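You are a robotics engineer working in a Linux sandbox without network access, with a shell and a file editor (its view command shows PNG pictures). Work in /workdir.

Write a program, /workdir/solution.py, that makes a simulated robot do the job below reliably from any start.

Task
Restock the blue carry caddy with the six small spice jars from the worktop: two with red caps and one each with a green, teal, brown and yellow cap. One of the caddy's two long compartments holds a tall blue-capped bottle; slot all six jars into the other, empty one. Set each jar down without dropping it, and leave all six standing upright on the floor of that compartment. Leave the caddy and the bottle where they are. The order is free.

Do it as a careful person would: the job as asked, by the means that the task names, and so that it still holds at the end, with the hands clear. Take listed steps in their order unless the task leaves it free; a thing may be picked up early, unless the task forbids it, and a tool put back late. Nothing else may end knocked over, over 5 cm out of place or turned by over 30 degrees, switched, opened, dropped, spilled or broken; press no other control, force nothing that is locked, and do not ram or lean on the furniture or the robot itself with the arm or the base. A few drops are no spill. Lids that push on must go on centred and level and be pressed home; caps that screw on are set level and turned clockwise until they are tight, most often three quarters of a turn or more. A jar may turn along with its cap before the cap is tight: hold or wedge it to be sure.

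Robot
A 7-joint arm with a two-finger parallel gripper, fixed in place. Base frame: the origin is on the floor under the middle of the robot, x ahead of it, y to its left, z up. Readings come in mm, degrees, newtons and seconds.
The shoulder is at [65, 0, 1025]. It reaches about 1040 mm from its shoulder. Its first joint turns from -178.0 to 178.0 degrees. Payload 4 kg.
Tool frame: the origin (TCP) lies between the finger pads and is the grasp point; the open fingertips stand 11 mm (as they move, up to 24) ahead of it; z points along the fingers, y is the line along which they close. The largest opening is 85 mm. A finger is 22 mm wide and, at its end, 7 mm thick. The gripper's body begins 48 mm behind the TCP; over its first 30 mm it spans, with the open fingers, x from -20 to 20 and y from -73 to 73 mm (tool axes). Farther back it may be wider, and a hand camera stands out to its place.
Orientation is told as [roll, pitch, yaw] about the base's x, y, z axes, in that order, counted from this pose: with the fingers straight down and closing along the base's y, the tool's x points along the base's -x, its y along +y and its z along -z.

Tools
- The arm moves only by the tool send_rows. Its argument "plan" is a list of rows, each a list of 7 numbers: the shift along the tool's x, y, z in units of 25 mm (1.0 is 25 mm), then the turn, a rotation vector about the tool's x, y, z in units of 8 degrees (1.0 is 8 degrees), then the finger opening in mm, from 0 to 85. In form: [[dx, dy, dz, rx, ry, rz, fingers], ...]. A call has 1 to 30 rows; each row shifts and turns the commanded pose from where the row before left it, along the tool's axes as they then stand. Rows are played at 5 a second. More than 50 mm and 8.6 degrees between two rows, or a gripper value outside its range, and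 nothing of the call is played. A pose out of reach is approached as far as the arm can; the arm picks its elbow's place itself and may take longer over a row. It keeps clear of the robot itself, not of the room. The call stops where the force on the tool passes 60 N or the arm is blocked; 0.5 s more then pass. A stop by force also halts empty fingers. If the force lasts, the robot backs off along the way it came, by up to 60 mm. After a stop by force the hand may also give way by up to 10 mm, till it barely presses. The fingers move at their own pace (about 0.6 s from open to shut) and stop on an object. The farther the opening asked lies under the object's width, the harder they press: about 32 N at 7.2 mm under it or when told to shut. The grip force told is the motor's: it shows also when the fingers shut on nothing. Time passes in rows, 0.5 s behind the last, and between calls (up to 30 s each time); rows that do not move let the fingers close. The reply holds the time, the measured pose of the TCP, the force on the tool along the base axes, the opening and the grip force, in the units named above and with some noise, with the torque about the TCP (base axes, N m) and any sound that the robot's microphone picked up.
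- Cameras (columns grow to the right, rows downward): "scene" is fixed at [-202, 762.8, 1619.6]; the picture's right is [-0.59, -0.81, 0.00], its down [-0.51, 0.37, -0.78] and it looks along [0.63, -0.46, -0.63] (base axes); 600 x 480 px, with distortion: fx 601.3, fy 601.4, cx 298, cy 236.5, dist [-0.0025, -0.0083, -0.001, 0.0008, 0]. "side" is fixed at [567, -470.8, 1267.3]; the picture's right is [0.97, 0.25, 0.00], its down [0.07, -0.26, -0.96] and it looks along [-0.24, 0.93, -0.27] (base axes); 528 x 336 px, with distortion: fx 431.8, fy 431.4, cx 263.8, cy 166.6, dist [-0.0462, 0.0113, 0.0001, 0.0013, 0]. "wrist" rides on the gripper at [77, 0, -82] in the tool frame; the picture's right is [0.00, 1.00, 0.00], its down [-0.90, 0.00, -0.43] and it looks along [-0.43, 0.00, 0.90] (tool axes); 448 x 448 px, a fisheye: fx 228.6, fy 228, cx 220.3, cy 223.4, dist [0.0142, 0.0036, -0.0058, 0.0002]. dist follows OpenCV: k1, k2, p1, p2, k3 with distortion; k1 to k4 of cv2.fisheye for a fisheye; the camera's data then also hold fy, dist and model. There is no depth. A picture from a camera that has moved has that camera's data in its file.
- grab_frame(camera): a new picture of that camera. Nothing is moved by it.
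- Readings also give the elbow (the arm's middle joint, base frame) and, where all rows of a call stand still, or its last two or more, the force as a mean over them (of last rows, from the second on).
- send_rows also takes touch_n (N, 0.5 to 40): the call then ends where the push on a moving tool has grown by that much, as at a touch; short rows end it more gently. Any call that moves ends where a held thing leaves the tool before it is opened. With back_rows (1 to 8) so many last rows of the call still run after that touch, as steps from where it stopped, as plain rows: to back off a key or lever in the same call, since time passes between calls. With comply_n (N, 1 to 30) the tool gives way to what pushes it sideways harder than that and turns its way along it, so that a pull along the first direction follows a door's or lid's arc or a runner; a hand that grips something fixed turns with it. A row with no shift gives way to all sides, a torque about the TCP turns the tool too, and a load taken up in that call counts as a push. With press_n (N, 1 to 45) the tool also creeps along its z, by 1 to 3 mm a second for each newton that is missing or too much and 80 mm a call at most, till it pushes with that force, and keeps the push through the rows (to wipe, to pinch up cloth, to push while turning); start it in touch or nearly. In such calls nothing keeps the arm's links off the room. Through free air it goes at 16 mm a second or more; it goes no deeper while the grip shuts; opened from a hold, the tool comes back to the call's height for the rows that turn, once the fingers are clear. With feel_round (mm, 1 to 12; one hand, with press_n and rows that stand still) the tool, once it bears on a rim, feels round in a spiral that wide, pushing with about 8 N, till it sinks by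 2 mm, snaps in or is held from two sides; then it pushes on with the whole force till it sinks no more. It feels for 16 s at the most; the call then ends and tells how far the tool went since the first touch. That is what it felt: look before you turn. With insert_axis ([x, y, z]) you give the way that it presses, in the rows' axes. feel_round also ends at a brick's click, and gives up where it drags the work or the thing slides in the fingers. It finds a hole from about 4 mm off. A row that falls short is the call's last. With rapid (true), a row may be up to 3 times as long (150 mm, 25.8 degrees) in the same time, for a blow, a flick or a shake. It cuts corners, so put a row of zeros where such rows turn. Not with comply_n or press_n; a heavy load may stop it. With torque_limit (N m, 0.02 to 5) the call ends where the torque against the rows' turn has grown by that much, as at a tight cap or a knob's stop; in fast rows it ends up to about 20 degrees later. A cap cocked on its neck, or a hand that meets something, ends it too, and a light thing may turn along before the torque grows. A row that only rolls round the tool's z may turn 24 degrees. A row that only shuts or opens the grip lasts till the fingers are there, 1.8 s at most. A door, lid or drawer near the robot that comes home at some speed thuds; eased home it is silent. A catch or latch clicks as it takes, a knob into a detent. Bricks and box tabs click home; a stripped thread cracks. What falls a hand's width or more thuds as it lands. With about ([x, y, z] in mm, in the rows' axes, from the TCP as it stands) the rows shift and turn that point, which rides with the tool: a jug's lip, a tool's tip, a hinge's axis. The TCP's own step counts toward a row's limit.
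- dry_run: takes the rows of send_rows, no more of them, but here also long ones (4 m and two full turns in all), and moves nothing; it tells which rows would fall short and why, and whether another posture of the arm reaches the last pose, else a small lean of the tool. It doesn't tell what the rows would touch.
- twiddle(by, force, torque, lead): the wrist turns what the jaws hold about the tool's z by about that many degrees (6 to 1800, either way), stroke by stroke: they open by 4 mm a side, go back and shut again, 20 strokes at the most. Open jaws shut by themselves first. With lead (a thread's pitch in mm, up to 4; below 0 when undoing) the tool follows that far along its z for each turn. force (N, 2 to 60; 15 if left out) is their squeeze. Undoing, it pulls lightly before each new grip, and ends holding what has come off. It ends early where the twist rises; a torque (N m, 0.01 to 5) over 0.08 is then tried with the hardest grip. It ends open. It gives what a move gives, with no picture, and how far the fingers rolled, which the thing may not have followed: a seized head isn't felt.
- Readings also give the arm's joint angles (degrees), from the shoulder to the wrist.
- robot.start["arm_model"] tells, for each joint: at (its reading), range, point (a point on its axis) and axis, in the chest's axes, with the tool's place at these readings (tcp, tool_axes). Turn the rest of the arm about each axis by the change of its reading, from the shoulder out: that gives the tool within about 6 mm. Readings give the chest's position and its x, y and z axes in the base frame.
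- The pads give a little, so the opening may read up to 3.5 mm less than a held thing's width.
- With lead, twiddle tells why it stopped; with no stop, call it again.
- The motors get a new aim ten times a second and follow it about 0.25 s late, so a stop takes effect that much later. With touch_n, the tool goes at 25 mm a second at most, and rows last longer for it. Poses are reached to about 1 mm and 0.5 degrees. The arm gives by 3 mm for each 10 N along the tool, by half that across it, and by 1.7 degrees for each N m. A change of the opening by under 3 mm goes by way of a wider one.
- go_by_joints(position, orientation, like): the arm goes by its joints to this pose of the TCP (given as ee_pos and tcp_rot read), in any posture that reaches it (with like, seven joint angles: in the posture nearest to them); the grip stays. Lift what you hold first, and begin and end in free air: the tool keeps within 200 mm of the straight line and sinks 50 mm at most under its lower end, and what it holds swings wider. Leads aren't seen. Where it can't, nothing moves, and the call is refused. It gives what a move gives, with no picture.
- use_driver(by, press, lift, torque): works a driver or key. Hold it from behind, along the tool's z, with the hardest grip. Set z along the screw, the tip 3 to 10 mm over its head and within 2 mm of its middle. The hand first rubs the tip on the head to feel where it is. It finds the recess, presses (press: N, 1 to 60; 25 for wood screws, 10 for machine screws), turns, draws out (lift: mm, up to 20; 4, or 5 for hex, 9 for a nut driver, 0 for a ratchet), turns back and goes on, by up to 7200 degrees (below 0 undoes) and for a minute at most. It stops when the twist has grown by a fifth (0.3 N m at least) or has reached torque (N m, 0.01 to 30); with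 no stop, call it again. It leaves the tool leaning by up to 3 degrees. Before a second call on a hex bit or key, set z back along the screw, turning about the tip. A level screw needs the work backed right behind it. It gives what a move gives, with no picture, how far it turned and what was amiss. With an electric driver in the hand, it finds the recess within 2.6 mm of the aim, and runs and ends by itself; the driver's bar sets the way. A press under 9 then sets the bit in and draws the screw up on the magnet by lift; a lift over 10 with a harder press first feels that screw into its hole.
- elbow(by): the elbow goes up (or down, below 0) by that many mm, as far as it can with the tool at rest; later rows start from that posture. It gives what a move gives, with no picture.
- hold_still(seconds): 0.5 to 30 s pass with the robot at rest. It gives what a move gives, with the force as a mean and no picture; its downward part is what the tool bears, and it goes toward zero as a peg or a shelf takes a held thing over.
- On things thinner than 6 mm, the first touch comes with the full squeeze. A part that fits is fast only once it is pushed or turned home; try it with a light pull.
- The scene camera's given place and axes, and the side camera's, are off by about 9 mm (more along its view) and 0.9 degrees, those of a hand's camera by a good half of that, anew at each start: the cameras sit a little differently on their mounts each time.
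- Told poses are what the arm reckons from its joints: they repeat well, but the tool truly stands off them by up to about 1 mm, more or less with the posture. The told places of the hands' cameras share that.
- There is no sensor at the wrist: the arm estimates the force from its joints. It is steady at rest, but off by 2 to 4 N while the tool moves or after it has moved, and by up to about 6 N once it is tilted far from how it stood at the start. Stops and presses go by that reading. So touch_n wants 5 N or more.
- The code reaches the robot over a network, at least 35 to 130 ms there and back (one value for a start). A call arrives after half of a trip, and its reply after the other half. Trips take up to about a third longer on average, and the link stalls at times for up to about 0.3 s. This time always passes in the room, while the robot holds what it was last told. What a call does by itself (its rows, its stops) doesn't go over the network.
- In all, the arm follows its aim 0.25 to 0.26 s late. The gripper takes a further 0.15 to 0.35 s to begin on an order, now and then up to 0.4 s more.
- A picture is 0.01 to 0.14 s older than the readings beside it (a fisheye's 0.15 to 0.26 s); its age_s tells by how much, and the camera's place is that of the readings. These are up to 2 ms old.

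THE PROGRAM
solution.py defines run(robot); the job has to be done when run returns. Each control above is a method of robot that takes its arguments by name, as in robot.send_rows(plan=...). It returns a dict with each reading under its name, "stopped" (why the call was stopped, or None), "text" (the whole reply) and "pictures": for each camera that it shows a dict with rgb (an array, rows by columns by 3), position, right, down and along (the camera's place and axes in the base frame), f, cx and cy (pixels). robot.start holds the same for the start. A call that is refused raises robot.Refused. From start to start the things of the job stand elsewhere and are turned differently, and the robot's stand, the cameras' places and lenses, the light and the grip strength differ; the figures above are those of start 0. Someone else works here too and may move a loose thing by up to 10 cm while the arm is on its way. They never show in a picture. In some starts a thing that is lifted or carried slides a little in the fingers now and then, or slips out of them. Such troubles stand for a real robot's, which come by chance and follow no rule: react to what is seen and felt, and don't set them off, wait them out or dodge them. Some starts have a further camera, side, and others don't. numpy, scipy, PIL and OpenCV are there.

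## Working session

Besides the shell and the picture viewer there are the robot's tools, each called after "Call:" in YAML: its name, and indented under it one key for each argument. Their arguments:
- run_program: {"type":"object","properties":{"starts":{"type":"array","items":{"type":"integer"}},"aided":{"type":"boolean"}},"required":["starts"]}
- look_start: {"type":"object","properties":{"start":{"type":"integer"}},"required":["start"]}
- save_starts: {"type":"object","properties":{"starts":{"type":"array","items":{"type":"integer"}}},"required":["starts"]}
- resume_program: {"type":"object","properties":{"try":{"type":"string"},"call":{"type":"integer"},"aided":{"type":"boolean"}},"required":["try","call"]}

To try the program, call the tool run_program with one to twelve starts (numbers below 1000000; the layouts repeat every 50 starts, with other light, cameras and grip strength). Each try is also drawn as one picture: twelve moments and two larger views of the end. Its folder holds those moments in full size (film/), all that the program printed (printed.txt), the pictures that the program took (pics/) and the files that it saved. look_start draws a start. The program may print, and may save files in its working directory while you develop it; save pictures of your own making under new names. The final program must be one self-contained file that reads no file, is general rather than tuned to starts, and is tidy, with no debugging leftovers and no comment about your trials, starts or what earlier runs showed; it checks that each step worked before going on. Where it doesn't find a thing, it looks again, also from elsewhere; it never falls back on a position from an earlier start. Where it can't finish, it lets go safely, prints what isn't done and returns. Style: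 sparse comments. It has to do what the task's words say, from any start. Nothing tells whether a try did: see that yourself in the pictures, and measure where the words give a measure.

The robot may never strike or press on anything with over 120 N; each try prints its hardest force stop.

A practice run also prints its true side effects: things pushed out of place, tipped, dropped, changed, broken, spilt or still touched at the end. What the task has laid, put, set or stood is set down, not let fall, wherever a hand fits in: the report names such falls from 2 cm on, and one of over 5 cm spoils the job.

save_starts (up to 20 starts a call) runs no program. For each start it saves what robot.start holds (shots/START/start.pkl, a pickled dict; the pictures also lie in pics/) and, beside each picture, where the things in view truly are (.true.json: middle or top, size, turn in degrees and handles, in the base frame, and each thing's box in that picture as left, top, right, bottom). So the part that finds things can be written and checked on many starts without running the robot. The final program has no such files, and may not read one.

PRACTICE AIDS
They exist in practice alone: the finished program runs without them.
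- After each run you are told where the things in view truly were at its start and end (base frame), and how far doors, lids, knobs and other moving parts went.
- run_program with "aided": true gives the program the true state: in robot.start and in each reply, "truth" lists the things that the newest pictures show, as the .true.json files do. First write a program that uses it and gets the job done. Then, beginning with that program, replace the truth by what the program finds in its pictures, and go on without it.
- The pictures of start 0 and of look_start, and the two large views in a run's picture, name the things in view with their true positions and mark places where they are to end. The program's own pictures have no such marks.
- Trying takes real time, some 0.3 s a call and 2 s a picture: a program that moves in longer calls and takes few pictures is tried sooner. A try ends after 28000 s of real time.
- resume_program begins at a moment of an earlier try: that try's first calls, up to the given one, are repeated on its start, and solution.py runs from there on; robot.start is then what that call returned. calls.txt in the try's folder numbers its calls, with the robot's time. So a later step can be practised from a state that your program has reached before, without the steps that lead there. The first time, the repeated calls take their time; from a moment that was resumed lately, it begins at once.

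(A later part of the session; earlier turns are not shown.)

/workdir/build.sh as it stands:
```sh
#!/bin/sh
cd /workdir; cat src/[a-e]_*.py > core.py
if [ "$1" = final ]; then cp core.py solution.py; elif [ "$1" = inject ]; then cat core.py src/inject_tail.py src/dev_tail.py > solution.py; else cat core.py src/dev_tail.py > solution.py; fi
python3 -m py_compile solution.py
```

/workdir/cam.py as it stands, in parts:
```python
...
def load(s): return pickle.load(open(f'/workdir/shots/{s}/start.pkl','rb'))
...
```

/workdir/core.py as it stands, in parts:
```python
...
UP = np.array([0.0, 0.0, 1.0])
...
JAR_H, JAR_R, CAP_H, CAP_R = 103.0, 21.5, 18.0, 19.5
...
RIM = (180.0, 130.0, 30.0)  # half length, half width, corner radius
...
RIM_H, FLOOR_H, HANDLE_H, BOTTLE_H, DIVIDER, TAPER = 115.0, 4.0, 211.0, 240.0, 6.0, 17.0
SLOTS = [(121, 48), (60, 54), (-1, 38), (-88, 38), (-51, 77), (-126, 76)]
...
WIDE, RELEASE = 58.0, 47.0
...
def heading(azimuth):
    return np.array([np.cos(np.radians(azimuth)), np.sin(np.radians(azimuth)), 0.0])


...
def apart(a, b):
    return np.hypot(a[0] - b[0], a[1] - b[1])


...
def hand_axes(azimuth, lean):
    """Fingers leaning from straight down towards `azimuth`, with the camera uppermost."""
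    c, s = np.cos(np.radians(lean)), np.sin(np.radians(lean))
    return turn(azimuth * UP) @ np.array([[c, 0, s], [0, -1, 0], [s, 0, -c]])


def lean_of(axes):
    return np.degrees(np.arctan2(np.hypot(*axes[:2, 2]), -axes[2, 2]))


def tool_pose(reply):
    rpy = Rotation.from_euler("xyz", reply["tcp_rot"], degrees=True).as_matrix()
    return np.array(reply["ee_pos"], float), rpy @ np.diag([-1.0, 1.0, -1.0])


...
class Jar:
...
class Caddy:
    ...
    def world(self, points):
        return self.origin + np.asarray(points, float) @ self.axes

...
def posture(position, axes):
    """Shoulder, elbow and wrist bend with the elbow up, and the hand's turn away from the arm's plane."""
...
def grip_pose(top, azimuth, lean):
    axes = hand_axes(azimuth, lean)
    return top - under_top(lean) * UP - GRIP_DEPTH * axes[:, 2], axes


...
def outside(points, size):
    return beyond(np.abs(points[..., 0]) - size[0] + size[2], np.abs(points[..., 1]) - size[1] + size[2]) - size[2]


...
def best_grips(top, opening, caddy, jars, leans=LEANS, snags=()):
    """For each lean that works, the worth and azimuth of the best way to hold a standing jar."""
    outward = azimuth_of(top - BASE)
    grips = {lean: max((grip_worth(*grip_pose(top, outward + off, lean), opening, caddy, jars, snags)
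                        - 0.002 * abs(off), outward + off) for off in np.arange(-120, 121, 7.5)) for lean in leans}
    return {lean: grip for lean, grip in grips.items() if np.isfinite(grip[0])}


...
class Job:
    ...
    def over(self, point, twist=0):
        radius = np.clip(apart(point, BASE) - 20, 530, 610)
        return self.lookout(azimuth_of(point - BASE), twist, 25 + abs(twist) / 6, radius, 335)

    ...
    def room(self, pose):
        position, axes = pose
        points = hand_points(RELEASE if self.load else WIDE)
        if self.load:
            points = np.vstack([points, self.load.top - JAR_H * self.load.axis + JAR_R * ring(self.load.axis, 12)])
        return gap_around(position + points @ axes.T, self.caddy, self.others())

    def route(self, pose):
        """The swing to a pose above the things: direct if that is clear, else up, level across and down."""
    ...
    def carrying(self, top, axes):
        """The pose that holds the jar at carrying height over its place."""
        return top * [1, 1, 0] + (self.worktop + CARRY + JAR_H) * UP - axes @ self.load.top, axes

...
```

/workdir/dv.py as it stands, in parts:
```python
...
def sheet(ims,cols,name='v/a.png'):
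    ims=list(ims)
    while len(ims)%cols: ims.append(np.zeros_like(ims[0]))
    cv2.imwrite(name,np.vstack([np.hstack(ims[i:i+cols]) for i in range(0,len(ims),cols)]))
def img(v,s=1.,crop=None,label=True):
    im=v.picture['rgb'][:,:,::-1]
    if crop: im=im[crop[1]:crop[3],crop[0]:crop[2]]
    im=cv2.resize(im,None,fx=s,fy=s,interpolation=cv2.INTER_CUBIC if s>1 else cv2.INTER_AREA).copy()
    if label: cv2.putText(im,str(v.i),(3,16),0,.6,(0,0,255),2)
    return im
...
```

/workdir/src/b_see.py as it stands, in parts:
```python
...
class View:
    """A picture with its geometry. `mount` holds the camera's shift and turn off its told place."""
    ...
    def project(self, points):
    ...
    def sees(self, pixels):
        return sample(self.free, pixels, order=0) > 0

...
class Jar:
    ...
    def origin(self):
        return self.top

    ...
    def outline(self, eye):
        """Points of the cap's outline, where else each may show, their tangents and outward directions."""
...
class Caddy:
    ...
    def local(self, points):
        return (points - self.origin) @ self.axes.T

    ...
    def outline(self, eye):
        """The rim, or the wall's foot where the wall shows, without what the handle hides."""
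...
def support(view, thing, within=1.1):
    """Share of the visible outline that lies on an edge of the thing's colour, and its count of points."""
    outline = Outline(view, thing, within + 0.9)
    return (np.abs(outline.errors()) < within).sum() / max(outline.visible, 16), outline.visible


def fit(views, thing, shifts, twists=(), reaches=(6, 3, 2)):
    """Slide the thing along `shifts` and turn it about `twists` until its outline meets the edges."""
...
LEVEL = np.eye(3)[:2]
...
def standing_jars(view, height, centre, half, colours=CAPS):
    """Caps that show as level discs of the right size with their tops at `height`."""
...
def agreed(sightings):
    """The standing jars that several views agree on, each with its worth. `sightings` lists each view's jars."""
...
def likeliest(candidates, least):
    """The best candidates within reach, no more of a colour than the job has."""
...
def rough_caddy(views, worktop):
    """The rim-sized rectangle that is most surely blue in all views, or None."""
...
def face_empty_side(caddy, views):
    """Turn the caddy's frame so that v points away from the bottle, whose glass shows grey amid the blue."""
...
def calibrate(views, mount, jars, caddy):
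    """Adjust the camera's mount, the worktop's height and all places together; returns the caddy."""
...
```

Call:
run_program:
  starts: [327,51203,77409,130614,402821,555025,731930,918238]

```text
start 327: the program ran to its end; ended at 260 s after 128 calls; force stops 0; side effects: none; picture: runs/028_start327/film.png
truly, at the start (base frame, mm): spice jar middle [281.0, 244.0, 960.0], turned 119.0 degrees; spice jar middle [288.0, 433.0, 960.0], turned -148.0 degrees; spice jar middle [397.0, 465.0, 960.0], turned 45.0 degrees; spice jar middle [141.0, 429.0, 960.0], turned 92.0 degrees; spice jar middle [317.0, 325.0, 960.0], turned 45.0 degrees; spice jar middle [143.0, 627.0, 960.0], turned -146.0 degrees; lid middle [141.0, 429.0, 1004.0], turned 92.0 degrees; lid middle [281.0, 244.0, 1004.0], turned 119.0 degrees; lid middle [317.0, 325.0, 1004.0], turned 45.0 degrees; lid middle [288.0, 433.0, 1004.0], turned -148.0 degrees; lid middle [397.0, 465.0, 1004.0], turned 45.0 degrees; lid middle [143.0, 627.0, 1004.0], turned -146.0 degrees; grind nut of the pepper mill middle [535.0, 394.0, 941.0], turned to 135.0 degrees (shut 0.0, open 270.0)
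truly, at the end (base frame, mm): spice jar middle [473.0, 130.0, 964.0], turned 89.0 degrees; spice jar middle [590.0, 188.0, 964.0], turned 64.0 degrees; spice jar middle [621.0, 246.0, 964.0], turned -15.0 degrees; spice jar middle [527.0, 129.0, 964.0], turned -100.0 degrees; spice jar middle [525.0, 184.0, 964.0], turned 91.0 degrees; spice jar middle [671.0, 283.0, 964.0], turned 119.0 degrees; lid middle [657.0, 122.0, 1141.0], turned -45.0 degrees; lid middle [590.0, 188.0, 1008.0], turned 64.0 degrees; lid middle [527.0, 129.0, 1008.0], turned -100.0 degrees; lid middle [525.0, 184.0, 1008.0], turned 91.0 degrees; vinegar bottle middle [657.0, 122.0, 1030.0], turned -45.0 degrees; lid middle [621.0, 246.0, 1008.0], turned -15.0 degrees; lid middle [473.0, 130.0, 1008.0], turned 89.0 degrees; carry caddy middle [615.0, 163.0, 1015.0], turned 45.0 degrees; lid middle [671.0, 283.0, 1008.0], turned 119.0 degrees; grind nut of the pepper mill middle [535.0, 394.0, 941.0], turned to 135.0 degrees (shut 0.0, open 270.0)
truly, parts that move: grind nut of the pepper mill turns from 0 (shut) to 270 (open) degrees: 135 at the start, 135 to 135 on the way, 135 at the end; head of the pepper mill turns from 0 (shut) to 360 (open) degrees: -0 at the start, -0 to -0 on the way, -0 at the end
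All six jars stand in the caddy.

start 51203: the program ran to its end; ended at 257 s after 128 calls; force stops 0; side effects: none; picture: runs/028_start51203/film.png
truly, at the start (base frame, mm): spice jar middle [382.0, 379.0, 960.0], turned -133.0 degrees; caddy top [574.0, 275.0, 914.0], turned 45.0 degrees; spice jar middle [455.0, 337.0, 960.0], turned -33.0 degrees; spice jar middle [188.0, 612.0, 960.0], turned -145.0 degrees; spice jar middle [320.0, 431.0, 960.0], turned 6.0 degrees; spice jar middle [89.0, 528.0, 960.0], turned -82.0 degrees; spice jar middle [423.0, 500.0, 960.0], turned 71.0 degrees; lid middle [89.0, 528.0, 1004.0], turned -82.0 degrees; lid middle [320.0, 431.0, 1004.0], turned 6.0 degrees; lid middle [188.0, 612.0, 1004.0], turned -145.0 degrees; lid middle [382.0, 379.0, 1004.0], turned -133.0 degrees; lid middle [423.0, 500.0, 1004.0], turned 71.0 degrees; lid middle [455.0, 337.0, 1004.0], turned -33.0 degrees
truly, at the end (base frame, mm): spice jar middle [474.0, 200.0, 964.0], turned -165.0 degrees; caddy top [574.0, 275.0, 914.0], turned 45.0 degrees; spice jar middle [526.0, 197.0, 964.0], turned -58.0 degrees; spice jar middle [668.0, 354.0, 964.0], turned 129.0 degrees; spice jar middle [525.0, 255.0, 964.0], turned 5.0 degrees; spice jar middle [590.0, 259.0, 964.0], turned 113.0 degrees; spice jar middle [622.0, 315.0, 964.0], turned 16.0 degrees; lid middle [656.0, 192.0, 1141.0], turned -45.0 degrees; lid middle [590.0, 259.0, 1008.0], turned 113.0 degrees; lid middle [526.0, 197.0, 1008.0], turned -58.0 degrees; lid middle [525.0, 255.0, 1008.0], turned 5.0 degrees; vinegar bottle middle [656.0, 192.0, 1030.0], turned -45.0 degrees; lid middle [622.0, 315.0, 1008.0], turned 16.0 degrees; lid middle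 [474.0, 200.0, 1008.0], turned -165.0 degrees; carry caddy middle [615.0, 234.0, 1015.0], turned 45.0 degrees; lid middle [668.0, 354.0, 1008.0], turned 129.0 degrees
truly, parts that move: grind nut of the pepper mill turns from 0 (shut) to 270 (open) degrees: 135 at the start, 135 to 135 on the way, 135 at the end; head of the pepper mill turns from 0 (shut) to 360 (open) degrees: -0 at the start, -0 to -0 on the way, -0 at the end; base unit drawer slides from 0 (shut) to 475 (open) mm: 0 at the start, 0 to 0 on the way, 0 at the end
All six jars stand in the caddy.

start 77409: the program ran to its end; ended at 358 s after 148 calls; force stops 0; side effects: none; picture: runs/028_start77409/film.png
truly, at the start (base frame, mm): spice jar middle [278.0, 379.0, 960.0], turned -121.0 degrees; spice jar middle [461.0, 349.0, 960.0], turned 171.0 degrees; spice jar middle [312.0, 530.0, 960.0], turned -23.0 degrees; spice jar middle [382.0, 215.0, 960.0], turned -117.0 degrees; spice jar middle [187.0, 453.0, 960.0], turned -123.0 degrees; spice jar middle [267.0, 470.0, 960.0], turned -67.0 degrees; lid middle [278.0, 379.0, 1004.0], turned -121.0 degrees; lid middle [382.0, 215.0, 1004.0], turned -117.0 degrees; lid middle [461.0, 349.0, 1004.0], turned 171.0 degrees; lid middle [267.0, 470.0, 1004.0], turned -67.0 degrees; lid middle [187.0, 453.0, 1004.0], turned -123.0 degrees; lid middle [312.0, 530.0, 1004.0], turned -23.0 degrees; grind nut of the pepper mill middle [571.0, 430.0, 941.0], turned to 135.0 degrees (shut 0.0, open 270.0); head of the pepper mill middle [594.0, 453.0, 941.0], turned to -0.0 degrees (shut 0.0, open 360.0); carry caddy middle [650.0, 198.0, 1015.0], turned 45.0 degrees; base unit drawer middle [379.0, 521.0, 780.0],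 slid to 0.0 (shut 0.0, open 475.0)
truly, at the end (base frame, mm): spice jar middle [560.0, 217.0, 964.0], turned -82.0 degrees; spice jar middle [654.0, 278.0, 964.0], turned 87.0 degrees; spice jar middle [704.0, 317.0, 964.0], turned -92.0 degrees; spice jar middle [507.0, 164.0, 964.0], turned 4.0 degrees; spice jar middle [560.0, 161.0, 964.0], turned 61.0 degrees; spice jar middle [622.0, 224.0, 964.0], turned -104.0 degrees; lid middle [692.0, 157.0, 1141.0], turned -45.0 degrees; lid middle [622.0, 224.0, 1008.0], turned -104.0 degrees; lid middle [560.0, 217.0, 1008.0], turned -82.0 degrees; lid middle [560.0, 161.0, 1008.0], turned 61.0 degrees; vinegar bottle middle [692.0, 157.0, 1030.0], turned -45.0 degrees; lid middle [654.0, 278.0, 1008.0], turned 87.0 degrees; lid middle [507.0, 164.0, 1008.0], turned 4.0 degrees; carry caddy middle [650.0, 198.0, 1015.0], turned 45.0 degrees; lid middle [704.0, 317.0, 1008.0], turned -92.0 degrees; grind nut of the pepper mill middle [571.0, 430.0, 941.0], turned to 135.0 degrees (shut 0.0, open 270.0)
truly, parts that move: grind nut of the pepper mill turns from 0 (shut) to 270 (open) degrees: 135 at the start, 135 to 135 on the way, 135 at the end; head of the pepper mill turns from 0 (shut) to 360 (open) degrees: -0 at the start, -0 to -0 on the way, -0 at the end; base unit drawer slides from 0 (shut) to 475 (open) mm: 0 at the start, 0 to 0 on the way, 0 at the end
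All six jars stand in the caddy.

start 130614: the program ran to its end; ended at 263 s after 130 calls; force stops 0; side effects: none; picture: runs/028_start130614/film.png
truly, at the start (base frame, mm): spice jar middle [467.0, 333.0, 960.0], turned -123.0 degrees; caddy top [644.0, 275.0, 914.0], turned 45.0 degrees; spice jar middle [454.0, 523.0, 960.0], turned -107.0 degrees; spice jar middle [263.0, 607.0, 960.0], turned 13.0 degrees; spice jar middle [395.0, 421.0, 960.0], turned -122.0 degrees; spice jar middle [493.0, 453.0, 960.0], turned 10.0 degrees; spice jar middle [326.0, 555.0, 960.0], turned 2.0 degrees; lid middle [263.0, 607.0, 1004.0], turned 13.0 degrees; lid middle [326.0, 555.0, 1004.0], turned 2.0 degrees; lid middle [395.0, 421.0, 1004.0], turned -122.0 degrees; lid middle [467.0, 333.0, 1004.0], turned -123.0 degrees
truly, at the end (base frame, mm): spice jar middle [543.0, 198.0, 964.0], turned -148.0 degrees; caddy top [644.0, 275.0, 914.0], turned 45.0 degrees; spice jar middle [737.0, 354.0, 964.0], turned -140.0 degrees; spice jar middle [691.0, 314.0, 964.0], turned -122.0 degrees; spice jar middle [598.0, 248.0, 964.0], turned 137.0 degrees; spice jar middle [659.0, 260.0, 964.0], turned -73.0 degrees; spice jar middle [598.0, 198.0, 964.0], turned -103.0 degrees; lid middle [727.0, 192.0, 1141.0], turned -45.0 degrees; lid middle [598.0, 198.0, 1008.0], turned -103.0 degrees; lid middle [598.0, 248.0, 1008.0], turned 137.0 degrees; lid middle [659.0, 260.0, 1008.0], turned -73.0 degrees; lid middle [543.0, 198.0, 1008.0], turned -148.0 degrees; vinegar bottle middle [727.0, 192.0, 1030.0], turned -45.0 degrees; lid middle [691.0, 314.0, 1008.0], turned -122.0 degrees; carry caddy middle [686.0, 234.0, 1015.0], turned 45.0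 degrees; lid middle [737.0, 354.0, 1008.0], turned -140.0 degrees
truly, parts that move: head of the pepper mill turns from 0 (shut) to 360 (open) degrees: -0 at the start, -0 to -0 on the way, -0 at the end; grind nut of the pepper mill turns from 0 (shut) to 270 (open) degrees: 135 at the start, 135 to 135 on the way, 135 at the end; base unit drawer slides from 0 (shut) to 475 (open) mm: 0 at the start, 0 to 0 on the way, 0 at the end
All six jars stand in the caddy.

start 402821: the program ran to its end; ended at 262 s after 128 calls; force stops 0; side effects: none; picture: runs/028_start402821/film.png
truly, at the start (base frame, mm): spice jar middle [419.0, 237.0, 960.0], turned -140.0 degrees; caddy top [644.0, 204.0, 914.0], turned 45.0 degrees; spice jar middle [294.0, 303.0, 960.0], turned 89.0 degrees; spice jar middle [336.0, 441.0, 960.0], turned 126.0 degrees; spice jar middle [469.0, 429.0, 960.0], turned -112.0 degrees; spice jar middle [219.0, 581.0, 960.0], turned -46.0 degrees; spice jar middle [367.0, 539.0, 960.0], turned 138.0 degrees; lid middle [294.0, 303.0, 1004.0], turned 89.0 degrees; lid middle [219.0, 581.0, 1004.0], turned -46.0 degrees; lid middle [336.0, 441.0, 1004.0], turned 126.0 degrees; lid middle [367.0, 539.0, 1004.0], turned 138.0 degrees; lid middle [419.0, 237.0, 1004.0], turned -140.0 degrees; lid middle [469.0, 429.0, 1004.0], turned -112.0 degrees
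truly, at the end (base frame, mm): spice jar middle [595.0, 182.0, 964.0], turned 62.0 degrees; caddy top [644.0, 204.0, 914.0], turned 45.0 degrees; spice jar middle [545.0, 126.0, 964.0], turned 52.0 degrees; spice jar middle [596.0, 127.0, 964.0], turned -24.0 degrees; spice jar middle [659.0, 186.0, 964.0], turned 167.0 degrees; spice jar middle [690.0, 243.0, 964.0], turned -122.0 degrees; spice jar middle [739.0, 282.0, 964.0], turned 70.0 degrees; lid middle [727.0, 122.0, 1141.0], turned -45.0 degrees; lid middle [659.0, 186.0, 1008.0], turned 167.0 degrees; lid middle [596.0, 127.0, 1008.0], turned -24.0 degrees; lid middle [595.0, 182.0, 1008.0], turned 62.0 degrees; lid middle [690.0, 243.0, 1008.0], turned -122.0 degrees; vinegar bottle middle [727.0, 122.0, 1030.0], turned -45.0 degrees; lid middle [545.0, 126.0, 1008.0], turned 52.0 degrees; carry caddy middle [686.0, 163.0, 1015.0], turned 45.0 degrees; lid middle [739.0, 282.0, 1008.0], turned 70.0 degrees
truly, parts that move: grind nut of the pepper mill turns from 0 (shut) to 270 (open) degrees: 135 at the start, 135 to 135 on the way, 135 at the end; head of the pepper mill turns from 0 (shut) to 360 (open) degrees: -0 at the start, -0 to -0 on the way, -0 at the end; base unit drawer slides from 0 (shut) to 475 (open) mm: 0 at the start, 0 to 0 on the way, 0 at the end
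All six jars stand in the caddy.

start 555025: the program ran to its end; ended at 268 s after 128 calls; force stops 0; side effects: none; picture: runs/028_start555025/film.png
truly, at the start (base frame, mm): spice jar middle [431.0, 427.0, 960.0], turned -145.0 degrees; spice jar middle [429.0, 316.0, 960.0], turned -125.0 degrees; spice jar middle [221.0, 310.0, 960.0], turned -86.0 degrees; spice jar middle [339.0, 367.0, 960.0], turned 118.0 degrees; spice jar middle [72.0, 472.0, 960.0], turned 50.0 degrees; spice jar middle [311.0, 451.0, 960.0], turned 54.0 degrees; lid middle [221.0, 310.0, 1004.0], turned -86.0 degrees; lid middle [72.0, 472.0, 1004.0], turned 50.0 degrees; lid middle [311.0, 451.0, 1004.0], turned 54.0 degrees; lid middle [339.0, 367.0, 1004.0], turned 118.0 degrees; lid middle [429.0, 316.0, 1004.0], turned -125.0 degrees; lid middle [431.0, 427.0, 1004.0], turned -145.0 degrees
truly, at the end (base frame, mm): spice jar middle [668.0, 283.0, 964.0], turned 154.0 degrees; spice jar middle [590.0, 190.0, 964.0], turned 109.0 degrees; spice jar middle [474.0, 129.0, 964.0], turned -132.0 degrees; spice jar middle [524.0, 181.0, 964.0], turned 162.0 degrees; spice jar middle [528.0, 127.0, 964.0], turned -143.0 degrees; spice jar middle [621.0, 244.0, 964.0], turned -51.0 degrees; lid middle [657.0, 121.0, 1141.0], turned -45.0 degrees; lid middle [590.0, 190.0, 1008.0], turned 109.0 degrees; lid middle [528.0, 127.0, 1008.0], turned -143.0 degrees; lid middle [524.0, 181.0, 1008.0], turned 162.0 degrees; vinegar bottle middle [657.0, 121.0, 1030.0], turned -45.0 degrees; lid middle [621.0, 244.0, 1008.0], turned -51.0 degrees; lid middle [474.0, 129.0, 1008.0], turned -132.0 degrees; carry caddy middle [615.0, 163.0, 1015.0], turned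 45.0 degrees; lid middle [668.0, 283.0, 1008.0], turned 154.0 degrees; grind nut of the pepper mill middle [535.0, 394.0, 941.0], turned to 135.0 degrees (shut 0.0, open 270.0)
truly, parts that move: grind nut of the pepper mill turns from 0 (shut) to 270 (open) degrees: 135 at the start, 135 to 135 on the way, 135 at the end; head of the pepper mill turns from 0 (shut) to 360 (open) degrees: -0 at the start, -0 to -0 on the way, -0 at the end; base unit drawer slides from 0 (shut) to 475 (open) mm: 0 at the start, 0 to 0 on the way, 0 at the end; second top base unit drawer slides from 0 (shut) to 475 (open) mm: 0 at the start, 0 to 0 on the way, 0 at the end
All six jars stand in the caddy.

start 731930: the program ran to its end; ended at 289 s after 141 calls; force stops 0; side effects: none; picture: runs/028_start731930/film.png
truly, at the start (base frame, mm): spice jar middle [423.0, 301.0, 960.0], turned -85.0 degrees; caddy top [609.0, 169.0, 914.0], turned 45.0 degrees; spice jar middle [374.0, 470.0, 960.0], turned -43.0 degrees; spice jar middle [363.0, 163.0, 960.0], turned -106.0 degrees; spice jar middle [239.0, 291.0, 960.0], turned 82.0 degrees; spice jar middle [418.0, 406.0, 960.0], turned 15.0 degrees; spice jar middle [309.0, 425.0, 960.0], turned 128.0 degrees; lid middle [239.0, 291.0, 1004.0], turned 82.0 degrees; lid middle [423.0, 301.0, 1004.0], turned -85.0 degrees; lid middle [363.0, 163.0, 1004.0], turned -106.0 degrees; lid middle [309.0, 425.0, 1004.0], turned 128.0 degrees; lid middle [418.0, 406.0, 1004.0], turned 15.0 degrees; lid middle [374.0, 470.0, 1004.0], turned -43.0 degrees; grind nut of the pepper mill middle [571.0, 359.0, 941.0], turned to 135.0 degrees (shut 0.0, open 270.0); head of the pepper mill middle [594.0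, 382.0, 941.0], turned to -0.0 degrees (shut 0.0, open 360.0); base unit drawer middle [379.0, 450.0, 780.0], slid to 0.0 (shut 0.0, open 475.0)
truly, at the end (base frame, mm): spice jar middle [563.0, 93.0, 964.0], turned 133.0 degrees; caddy top [609.0, 169.0, 914.0], turned 45.0 degrees; spice jar middle [704.0, 248.0, 964.0], turned -86.0 degrees; spice jar middle [560.0, 147.0, 964.0], turned 47.0 degrees; spice jar middle [507.0, 94.0, 964.0], turned 43.0 degrees; spice jar middle [656.0, 209.0, 964.0], turned -67.0 degrees; spice jar middle [625.0, 154.0, 964.0], turned -21.0 degrees; lid middle [692.0, 86.0, 1141.0], turned -45.0 degrees; lid middle [625.0, 154.0, 1008.0], turned -21.0 degrees; lid middle [563.0, 93.0, 1008.0], turned 133.0 degrees; lid middle [560.0, 147.0, 1008.0], turned 47.0 degrees; vinegar bottle middle [692.0, 86.0, 1030.0], turned -45.0 degrees; lid middle [656.0, 209.0, 1008.0], turned -67.0 degrees; lid middle [507.0, 94.0, 1008.0], turned 43.0 degrees; carry caddy middle [650.0, 128.0, 1015.0], turned 45.0 degrees; lid middle [704.0, 248.0, 1008.0], turned -86.0 degrees
truly, parts that move: grind nut of the pepper mill turns from 0 (shut) to 270 (open) degrees: 135 at the start, 135 to 135 on the way, 135 at the end; head of the pepper mill turns from 0 (shut) to 360 (open) degrees: -0 at the start, -0 to -0 on the way, -0 at the end; base unit drawer slides from 0 (shut) to 475 (open) mm: 0 at the start, 0 to 0 on the way, 0 at the end
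All six jars stand in the caddy.

start 918238: the program ran to its end; ended at 265 s after 128 calls; force stops 0; side effects: none; picture: runs/028_start918238/film.png
truly, at the start (base frame, mm): spice jar middle [459.0, 339.0, 960.0], turned 169.0 degrees; spice jar middle [307.0, 398.0, 960.0], turned -146.0 degrees; spice jar middle [260.0, 539.0, 960.0], turned -165.0 degrees; spice jar middle [578.0, 371.0, 960.0], turned -147.0 degrees; spice jar middle [162.0, 568.0, 960.0], turned 177.0 degrees; spice jar middle [398.0, 459.0, 960.0], turned -92.0 degrees; lid middle [459.0, 339.0, 1004.0], turned 169.0 degrees; lid middle [307.0, 398.0, 1004.0], turned -146.0 degrees; lid middle [578.0, 371.0, 1004.0], turned -147.0 degrees; lid middle [398.0, 459.0, 1004.0], turned -92.0 degrees; lid middle [727.0, 192.0, 1141.0], turned -45.0 degrees; carry caddy middle [686.0, 234.0, 1015.0], turned 45.0 degrees; vinegar bottle middle [727.0, 192.0, 1030.0], turned -45.0 degrees; lid middle [260.0, 539.0, 1004.0], turned -165.0 degrees; grind nut of the pepper mill middle [606.0, 465.0, 941.0], turned to 135.0 degrees (shut 0.0, open 270.0); head of the pepper mill middle [629.0, 488.0, 941.0], turned to -0.0 degrees (shut 0.0, open 360.0)
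truly, at the end (base frame, mm): spice jar middle [597.0, 252.0, 964.0], turned 56.0 degrees; spice jar middle [543.0, 200.0, 964.0], turned 171.0 degrees; spice jar middle [659.0, 260.0, 964.0], turned 119.0 degrees; spice jar middle [739.0, 354.0, 964.0], turned -125.0 degrees; spice jar middle [691.0, 313.0, 964.0], turned 94.0 degrees; spice jar middle [597.0, 199.0, 964.0], turned 152.0 degrees; lid middle [727.0, 192.0, 1141.0], turned -45.0 degrees; lid middle [597.0, 199.0, 1008.0], turned 152.0 degrees; lid middle [597.0, 252.0, 1008.0], turned 56.0 degrees; lid middle [659.0, 260.0, 1008.0], turned 119.0 degrees; lid middle [543.0, 200.0, 1008.0], turned 171.0 degrees; vinegar bottle middle [727.0, 192.0, 1030.0], turned -45.0 degrees; lid middle [691.0, 313.0, 1008.0], turned 94.0 degrees; carry caddy middle [686.0, 234.0, 1015.0], turned 45.0 degrees; lid middle [739.0, 354.0, 1008.0], turned -125.0 degrees; grind nut of the pepper mill middle [606.0, 465.0, 941.0], turned to 135.0 degrees (shut 0.0, open 270.0)
truly, parts that move: grind nut of the pepper mill turns from 0 (shut) to 270 (open) degrees: 135 at the start, 135 to 135 on the way, 135 at the end; head of the pepper mill turns from 0 (shut) to 360 (open) degrees: -0 at the start, -0 to -0 on the way, -0 at the end; base unit drawer slides from 0 (shut) to 475 (open) mm: 0 at the start, 0 to 0 on the way, 0 at the end
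All six jars stand in the caddy.
```

```bash
cd /workdir; ls runs/028_start77409 runs/028_start77409/pics | head -60; for r in 77409 731930 327; do echo $r; awk '{printf "%s ", substr($0,1,40); print ""}' runs/028_start$r/calls.txt | head -5; done; python3 - <<'EOF'
for r in (77409,731930,327):
    L=[l.split() for l in open(f'/workdir/runs/028_start{r}/calls.txt')]
    print(r,''.join('G' if 'grab' in ' '.join(l) else 'J' if 'joints' in ' '.join(l) else '.' for l in L))
EOF
```

```text
runs/028_start77409:
calls.txt
film
film.png
pics
printed.txt
solution.py

runs/028_start77409/pics:
000_scene.json
000_scene.png
000_side.json
000_side.png
000_wrist.json
000_wrist.png
005_wrist.json
005_wrist.png
007_wrist.json
007_wrist.png
010_wrist.json
010_wrist.png
013_wrist.json
013_wrist.png
015_wrist.json
015_wrist.png
018_wrist.json
018_wrist.png
020_wrist.json
020_wrist.png
023_wrist.json
023_wrist.png
026_wrist.json
026_wrist.png
028_wrist.json
028_wrist.png
031_wrist.json
031_wrist.png
033_wrist.json
033_wrist.png
036_wrist.json
036_wrist.png
039_wrist.json
039_wrist.png
042_wrist.json
042_wrist.png
045_wrist.json
045_wrist.png
047_wrist.json
047_wrist.png
050_wrist.json
050_wrist.png
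053_wrist.json
053_wrist.png
055_wrist.json
055_wrist.png
062_wrist.json
062_wrist.png
064_wrist.json
064_wrist.png
070_wrist.json
77409
1 2.5 s send_rows 
2 9.8 s go_by_joints 
3 10.5 s send_rows 
4 10.8 s grab_frame 
5 14.8 s send_rows 
731930
1 2.5 s send_rows 
2 9.9 s go_by_joints 
3 10.7 s send_rows 
4 10.7 s grab_frame 
5 14.6 s send_rows 
327
1 1.9 s send_rows 
2 8.0 s go_by_joints 
3 8.7 s send_rows 
4 8.8 s grab_frame 
5 12.9 s send_rows 
77409 .J.G.G.G.G.G.G.G.G.G.G.G.G.G.G.G.G.G.G.G.G.....G.G....G.G.G.....G.G....G.G.G.....G.G....G.G.G.....G.G....G.G.G.....G.G....G.G.G.....G.G....G...G.G.G
731930 .J.G.G.G.G.G.G.G.G.G.G.G.....G.G....G.G.G.....G.G....G.G.G.....G.G....G.G.G.....G.G....G..G.G.....G.G....G.G.G.....G.J..G.G.J..G....G...G.G.G
327 .J.G.G.G.G.G.G.G.G.G.G.....G.G....G.G.G.....G.G....G.G.G.....G.G....G.G.G.....G.G....G.G.G.....G.G....G.G.G.....G.G....G...G.G.G
```

View /workdir/runs/028_start77409/film.png

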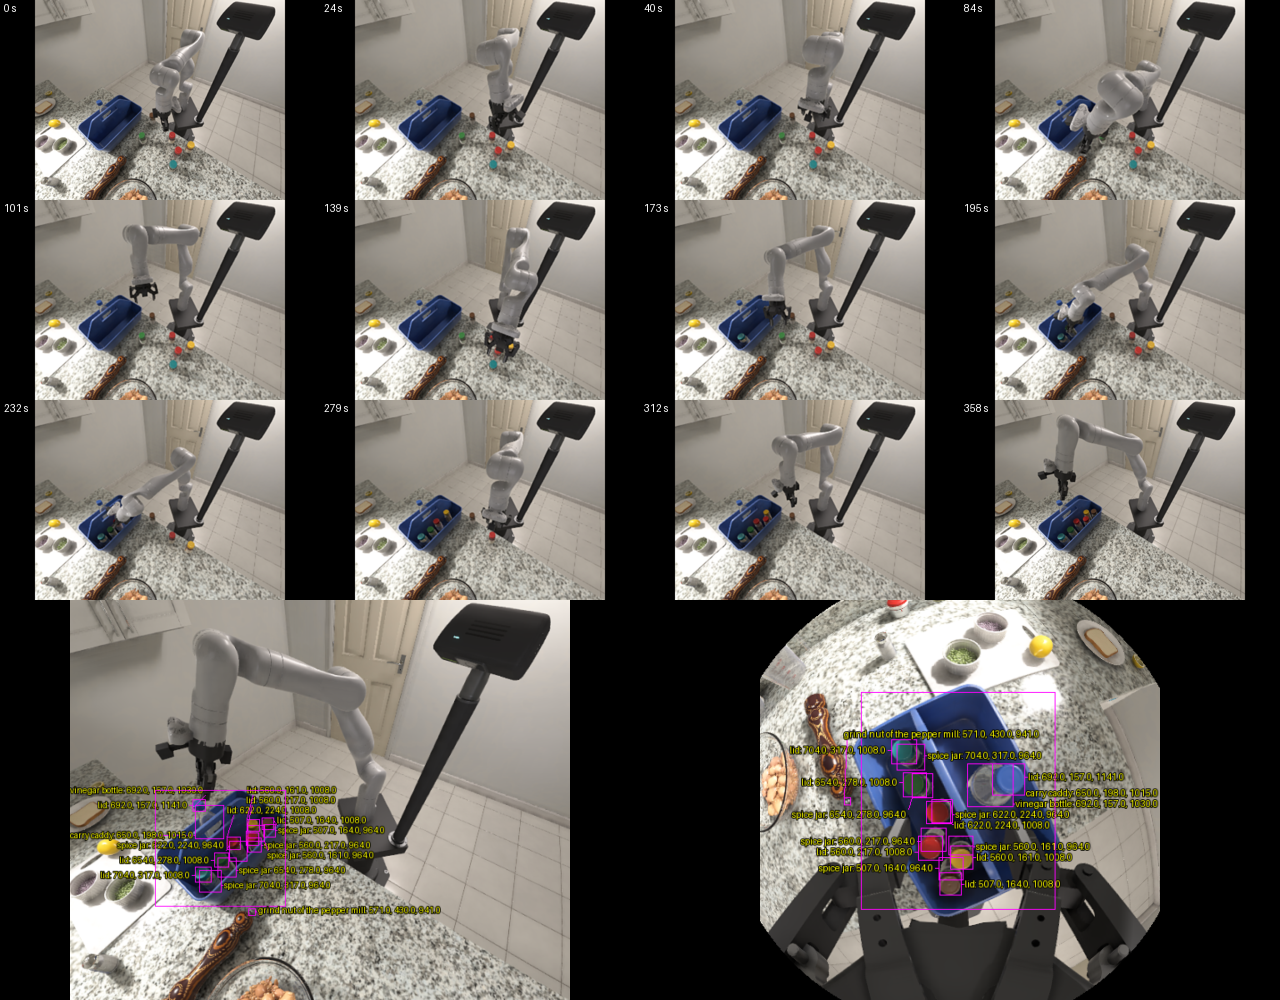

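```bash
cd /workdir && cat runs/028_start77409/pics/005_wrist.json | head -c 700; echo; cat > dv3.py <<'EOF'
from dv import *
import json,glob,os
def picviews(run,mount,opening=lambda i:85):
    out=[]
    for p in sorted(glob.glob(f'/workdir/runs/{run}/pics/*_wrist.png'))[1:]:
        d=json.load(open(p[:-3]+'json')); d=d.get('camera',d) if isinstance(d.get('camera'),dict) else d
        d['rgb']=cv2.imread(p)[:,:,::-1]
        for k in('position','right','down','along'): d[k]=np.array(d[k],float)
        y=d['right']; z=0.9017*d['along']-0.4324*d['down']; x=np.cross(y,z)
        A=np.stack([x,y,z],1); pos=d['position']-A@[77,0,-82]
        i=int(os.path.basename(p)[:3])
        reply=dict(ee_pos=pos,tcp_rot=Rotation.from_matrix(A@np.diag([-1.,1,-1])).as_euler('xyz',degrees=True),opening=opening(i))
        v=View(d,mount,reply); v.i=i; v.reply=reply; out.append(v)
    return out
def calib(V,mount):
    S={v:standing_jars(v,1013,v.eye,450) for v in V}
    c=fit(V[1:3],rough_caddy(V[1:3],910),LEVEL,UP,(12,6,3))
    return calibrate(V,mount,likeliest(agreed(S),0.16),face_empty_side(c,V[1:3]))
EOF
cat > t68.py <<'EOF'
from dv3 import *
m=np.zeros(6); W=picviews('028_start77409',m); V=W[:8]; c=calib(V,m); print(m.round(1),c.origin.round(1))
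T=np.array([[278,379],[461,349],[312,530],[382,215],[187,453],[267,470]])
for n in (8,12,20):
    S={v:standing_jars(v,c.origin[2]+JAR_H,v.eye,450) for v in W[:n]}
    A=list(agreed(S)); print(n,[max([(round(float(w),2),j.colour) for w,j in A if apart(j.top,t)<25]+[(0,'')]) for t in T])
for v in W[:12]: print(v.i,[(j.colour,round(float(j.support),2)) for j in S[v] if min(apart(j.top,t) for t in T)<25])
sheet([img(v,0.8) for v in V],4)
EOF
python3 t68.py
```

```text
{"position": [405.8, 431.8, 1327.9], "right": [0.7813, -0.6241, -0.0017], "down": [-0.6131, -0.768, 0.1851], "along": [-0.1168, -0.1436, -0.9827], "f": 228.6, "cx": 220.3, "cy": 223.4, "fy": 228.0, "dist": [0.0142, 0.0036, -0.0058, 0.0002], "model": "fisheye", "age_s": 0.17}
[-1.8  7.8  0.4 -0.1  0.1 -0.3] [649.5 197.2 909.8]
8 [(0.47, 'red'), (0.33, 'green'), (0.41, 'teal'), (0.25, 'brown'), (0.43, 'yellow'), (0.49, 'red')]
12 [(0.48, 'red'), (0.35, 'green'), (0.4, 'teal'), (0.25, 'brown'), (0.45, 'yellow'), (0.49, 'red')]
20 [(0.46, 'red'), (0.35, 'green'), (0.42, 'teal'), (0.28, 'brown'), (0.4, 'yellow'), (0.43, 'red')]
5 [('red', 1.0), ('red', 1.0), ('green', 1.0), ('teal', 0.98), ('yellow', 1.0)]
7 [('green', 0.58)]
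10 [('red', 1.0), ('red', 1.0), ('green', 0.67), ('teal', 0.71)]
13 [('red', 1.0), ('red', 0.98), ('teal', 0.81), ('yellow', 1.0)]
15 [('red', 1.0), ('red', 0.83), ('teal', 1.0), ('yellow', 1.0)]
18 [('red', 1.0), ('green', 1.0), ('teal', 1.0), ('brown', 0.85), ('yellow', 1.0)]
20 [('red', 1.0), ('red', 0.83), ('green', 1.0), ('teal', 1.0), ('brown', 0.96), ('yellow', 0.62)]
23 [('red', 1.0), ('red', 1.0), ('green', 1.0), ('teal', 0.83), ('brown', 0.9), ('yellow', 1.0)]
26 [('teal', 1.0), ('yellow', 1.0)]
28 [('red', 1.0), ('green', 0.93), ('teal', 1.0)]
31 [('red', 1.0), ('red', 1.0), ('green', 1.0), ('teal', 0.69), ('brown', 0.95), ('yellow', 1.0)]
33 [('green', 0.77)]
```

View /workdir/v/a.png

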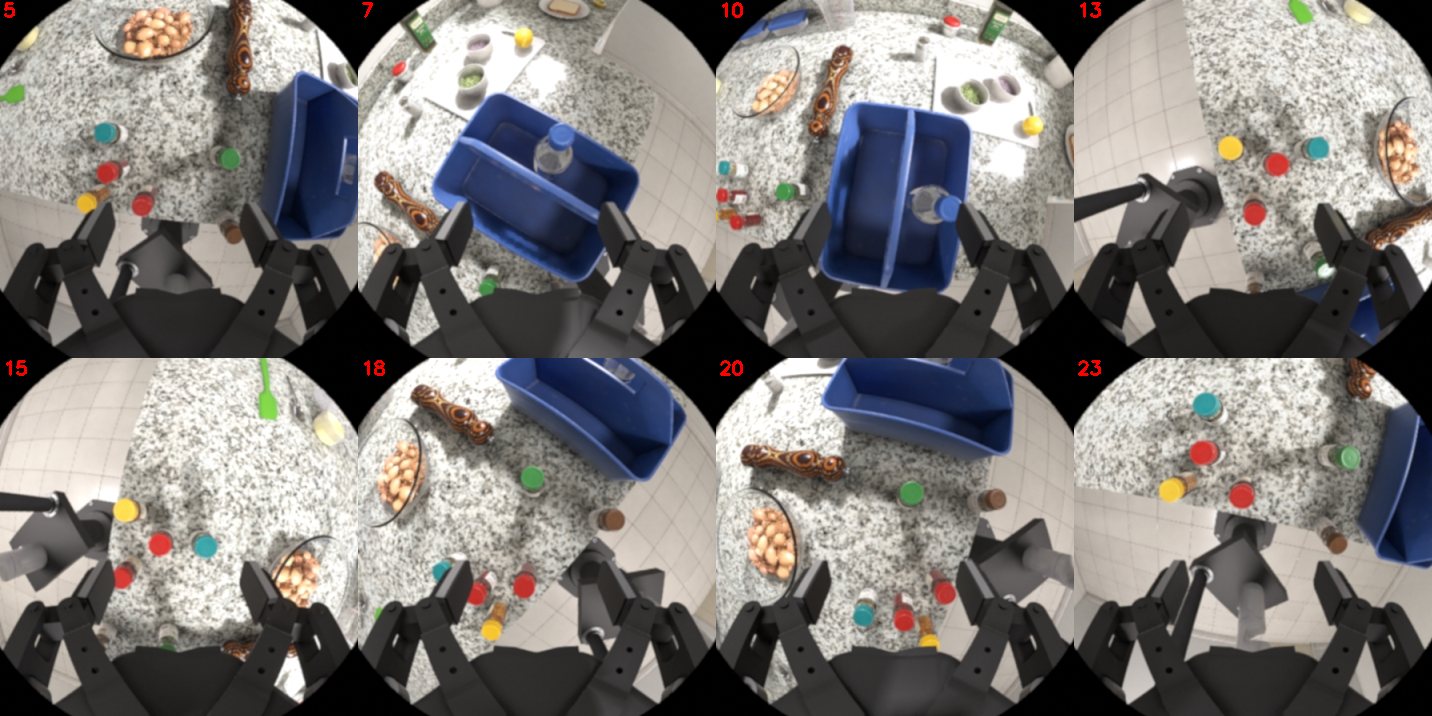

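```bash
cd /workdir && sed -n 108,134p runs/028_start731930/calls.txt | tr '\n' ';'; echo; cat > t69.py <<'EOF'
from dv3 import *
m=np.zeros(6); W=picviews('028_start731930',m,lambda i:85 if i<26 else 37); c=calib(W[:9],m); print(m.round(1),c.origin.round(1))
W=picviews('028_start731930',m,lambda i:85 if i<26 else 37)
ims=[]
for v in W[9:]:
    p,A=tool_pose(v.reply); s=support(v,c,2)
    print(v.i,p.round(),'lean',round(lean_of(A)),np.round(posture(p,A)),'out',round(float(outside(c.local(p),RIM))),round(s[0],2),s[1])
for v in W[-11:-3]:
    im=img(v,0.8)
    for p in v.project(c.outline(v.eye)[0]): cv2.circle(im,(int(p[0]*.8),int(p[1]*.8)),1,(0,255,0) if v.sees(p[None])[0] else (0,0,255),-1)
    ims.append(im)
sheet(ims,4)
EOF
python3 t69.py
```

```text
108 229.8 s grab_frame;109 232.0 s send_rows;110 232.1 s grab_frame;111 232.9 s send_rows;112 235.0 s send_rows;113 236.9 s send_rows;114 239.6 s send_rows;115 242.9 s send_rows;116 243.1 s grab_frame;117 245.4 s send_rows;118 247.0 s go_by_joints;119 247.8 s send_rows;120 251.0 s send_rows;121 251.0 s grab_frame;122 254.9 s send_rows;123 255.0 s grab_frame;124 257.6 s send_rows;125 259.4 s go_by_joints;126 260.1 s send_rows;127 263.1 s send_rows;128 263.1 s grab_frame;129 268.4 s send_rows;130 271.9 s send_rows;131 273.0 s send_rows;132 275.4 s send_rows;133 275.4 s grab_frame;134 276.8 s send_rows;
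[-1.4 -2.   8.1  0.1  0.1 -0.1] [650.7 127.9 910.5]
28 [ 371.  468. 1155.] lean 25 [ 18.  71.  69. -29.] out 308 0.82 39
31 [ 370.  466. 1054.] lean 25 [ 20.  87.  53. -30.] out 308 0.69 35
38 [ 610.  340. 1155.] lean 25 [ 32.  48.  79. -35.] out 49 0.92 51
41 [ 698.  248. 1154.] lean 25 [ 40.  33.  86. -37.] out -62 0.86 79
48 [ 698.  248. 1155.] lean 25 [ 40.  33.  86. -37.] out -62 0.92 79
50 [ 417.  401. 1155.] lean 30 [13. 79. 66. 41.] out 229 0.62 16
53 [ 417.  400. 1055.] lean 30 [16. 94. 50. 41.] out 228 0.38 12
60 [ 588.  311. 1155.] lean 30 [20. 70. 60. -2.] out 44 0.89 36
63 [ 652.  208. 1156.] lean 30 [ 24.  63.  67. -29.] out -74 0.92 83
70 [ 650.  208. 1155.] lean 30 [ 24.  63.  67. -30.] out -73 0.93 84
72 [ 311.  419. 1155.] lean 35 [13. 82. 76. 73.] out 316 0.0 0
75 [ 311.  419. 1055.] lean 35 [16. 96. 62. 74.] out 316 0.0 0
82 [ 603.  332. 1157.] lean 35 [ 20.  72.  54. -12.] out 49 0.78 32
85 [ 618.  158. 1156.] lean 35 [ 25.  64.  79. -70.] out -86 0.95 83
91 [ 619.  156. 1156.] lean 35 [ 25.  64.  79. -70.] out -88 0.95 83
94 [ 425.  296. 1156.] lean 35 [13. 81. 82. 82.] out 148 0.69 26
96 [ 424.  294. 1055.] lean 35 [17. 96. 68. 83.] out 148 0.44 11
103 [ 562.  289. 1256.] lean 35 [15. 60. 73. 29.] out 47 0.9 70
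105 [ 558.   96. 1155.] lean 35 [ 15.  79.  76. -73.] out -88 0.95 87
111 [ 558.   96. 1156.] lean 35 [ 15.  79.  77. -73.] out -87 0.95 87
115 [ 367.  161. 1155.] lean 20 [ 13.  75. 106. 134.] out 97 0.7 20
117 [ 366.  160. 1054.] lean 20 [ 15.  91.  88. 133.] out 97 0.12 11
124 [ 525.  253. 1155.] lean 20 [19. 67. 80. 45.] out 48 0.77 48
126 [ 559.  149. 1155.] lean 20 [ 27.  54.  97. -87.] out -50 0.88 92
132 [ 558.  149. 1155.] lean 20 [ 27.  54.  97. -87.] out -50 0.9 92
135 [ 241.  292. 1154.] lean 0 [ 4. 83. 93. -1.] out 276 0.89 35
137 [ 239.  291. 1054.] lean 0 [  5. 100.  75.   0.] out 277 0.19 12
144 [ 441.  183. 1154.] lean 1 [15. 69. 95.  5.] out 56 0.33 42
149 [ 631.  123. 1246.] lean 31 [ 23.  49.  85. -46.] out -120 1.0 88
151 [ 637.  124. 1245.] lean 31 [24. 48. 86. 46.] out -123 1.0 80
157 [ 508.   92. 1154.] lean 0 [20. 62. 98.  7.] out -53 0.88 60
163 [ 508.   92. 1154.] lean 0 [20. 62. 98.  7.] out -54 0.93 60
167 [ 632.  123. 1244.] lean 31 [ 23.  49.  86. -46.] out -120 1.0 89
169 [ 637.  124. 1245.] lean 31 [24. 47. 87. 46.] out -123 0.96 81
172 [ 632.  123. 1245.] lean 25 [22. 48. 85. -0.] out -120 1.0 94
```

View /workdir/v/a.png

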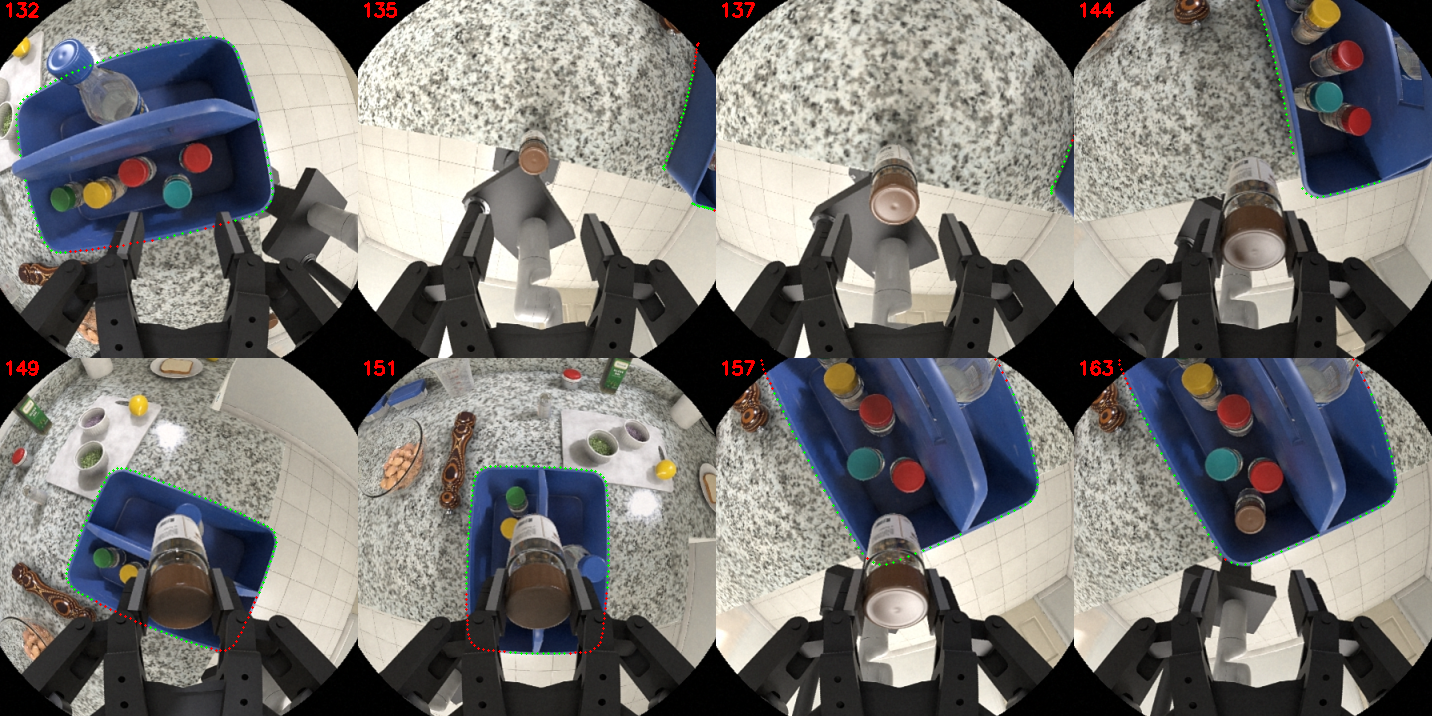

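```bash
cd /workdir && python3 - <<'EOF'
p='src/e_job.py'; s=open(p).read()
old='''twist, 25 + abs(twist) / 6, radius, 335)'''
new='''twist, 25 + abs(twist) / 6, radius, 375 if self.load else 335)'''
assert s.count(old)==1; open(p,'w').write(s.replace(old,new))
EOF
./build.sh inject && awk 'length>120' core.py && cat > t70.py <<'EOF'
from dv import *
class R: start={}
job=Job(R()); job.worktop=910.
class A: pass
job.arm=A()
for o,yaw in (((580,198),45),((650,128),45),((721,198),45),((686,234),45),((550,-270),0),((650,-250),0)):
    u=heading(yaw); job.caddy=Caddy(np.array([*o,910.]),np.array([u,np.cross(UP,u),UP]))
    for lean in (0,20,35):
        axes=hand_axes(0,lean); pos,_=grip_pose(np.zeros(3),0,lean)
        job.load=Jar('red',(-pos)@axes,UP@axes)
        P=[job.over(job.caddy.origin,t) for t in (-35,35,0,-70,70)]
        job.arm.pose=P[1]
        top=job.caddy.world([*SLOTS[5],FLOOR_H+JAR_H]); g=best_grips(top,RELEASE,job.caddy,[],[lean])
        try: r=job.route(job.carrying(top,hand_axes(g[lean][1],lean))) if g else None; gap=r and round(min(map(job.room,r)))
        except FellShort: gap='no way'
        print(o,lean,'room',[round(job.room(p)) for p in P],'max bend',round(max(posture(*p)[2] for p in P)),'route',gap)
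EOF
python3 t70.py
```

```text
(580, 198) 0 room [39, 47, 38, 43, 70] max bend 113 route 40
(580, 198) 20 room [37, 38, 36, 38, 48] max bend 113 route 34
(580, 198) 35 room [34, 35, 35, 36, 38] max bend 113 route None
(650, 128) 0 room [39, 46, 38, 47, 90] max bend 113 route 40
(650, 128) 20 room [38, 38, 37, 46, 70] max bend 113 route 34
(650, 128) 35 room [35, 36, 37, 47, 56] max bend 113 route None
(721, 198) 0 room [47, 66, 52, 65, 117] max bend 113 route 40
(721, 198) 20 room [47, 58, 53, 64, 96] max bend 113 route no way
(721, 198) 35 room [54, 54, 59, 75, 84] max bend 113 route None
(686, 234) 0 room [42, 58, 45, 55, 105] max bend 113 route 40
(686, 234) 20 room [41, 48, 44, 53, 84] max bend 113 route no way
(686, 234) 35 room [44, 44, 48, 59, 72] max bend 113 route None
(550, -270) 0 room [39, 46, 38, 43, 71] max bend 113 route 40
(550, -270) 20 room [38, 38, 37, 39, 50] max bend 113 route 34
(550, -270) 35 room [35, 35, 36, 36, 39] max bend 113 route None
(650, -250) 0 room [40, 51, 41, 48, 96] max bend 113 route 40
(650, -250) 20 room [38, 41, 39, 48, 75] max bend 113 route no way
(650, -250) 35 room [37, 37, 40, 49, 60] max bend 113 route None
```

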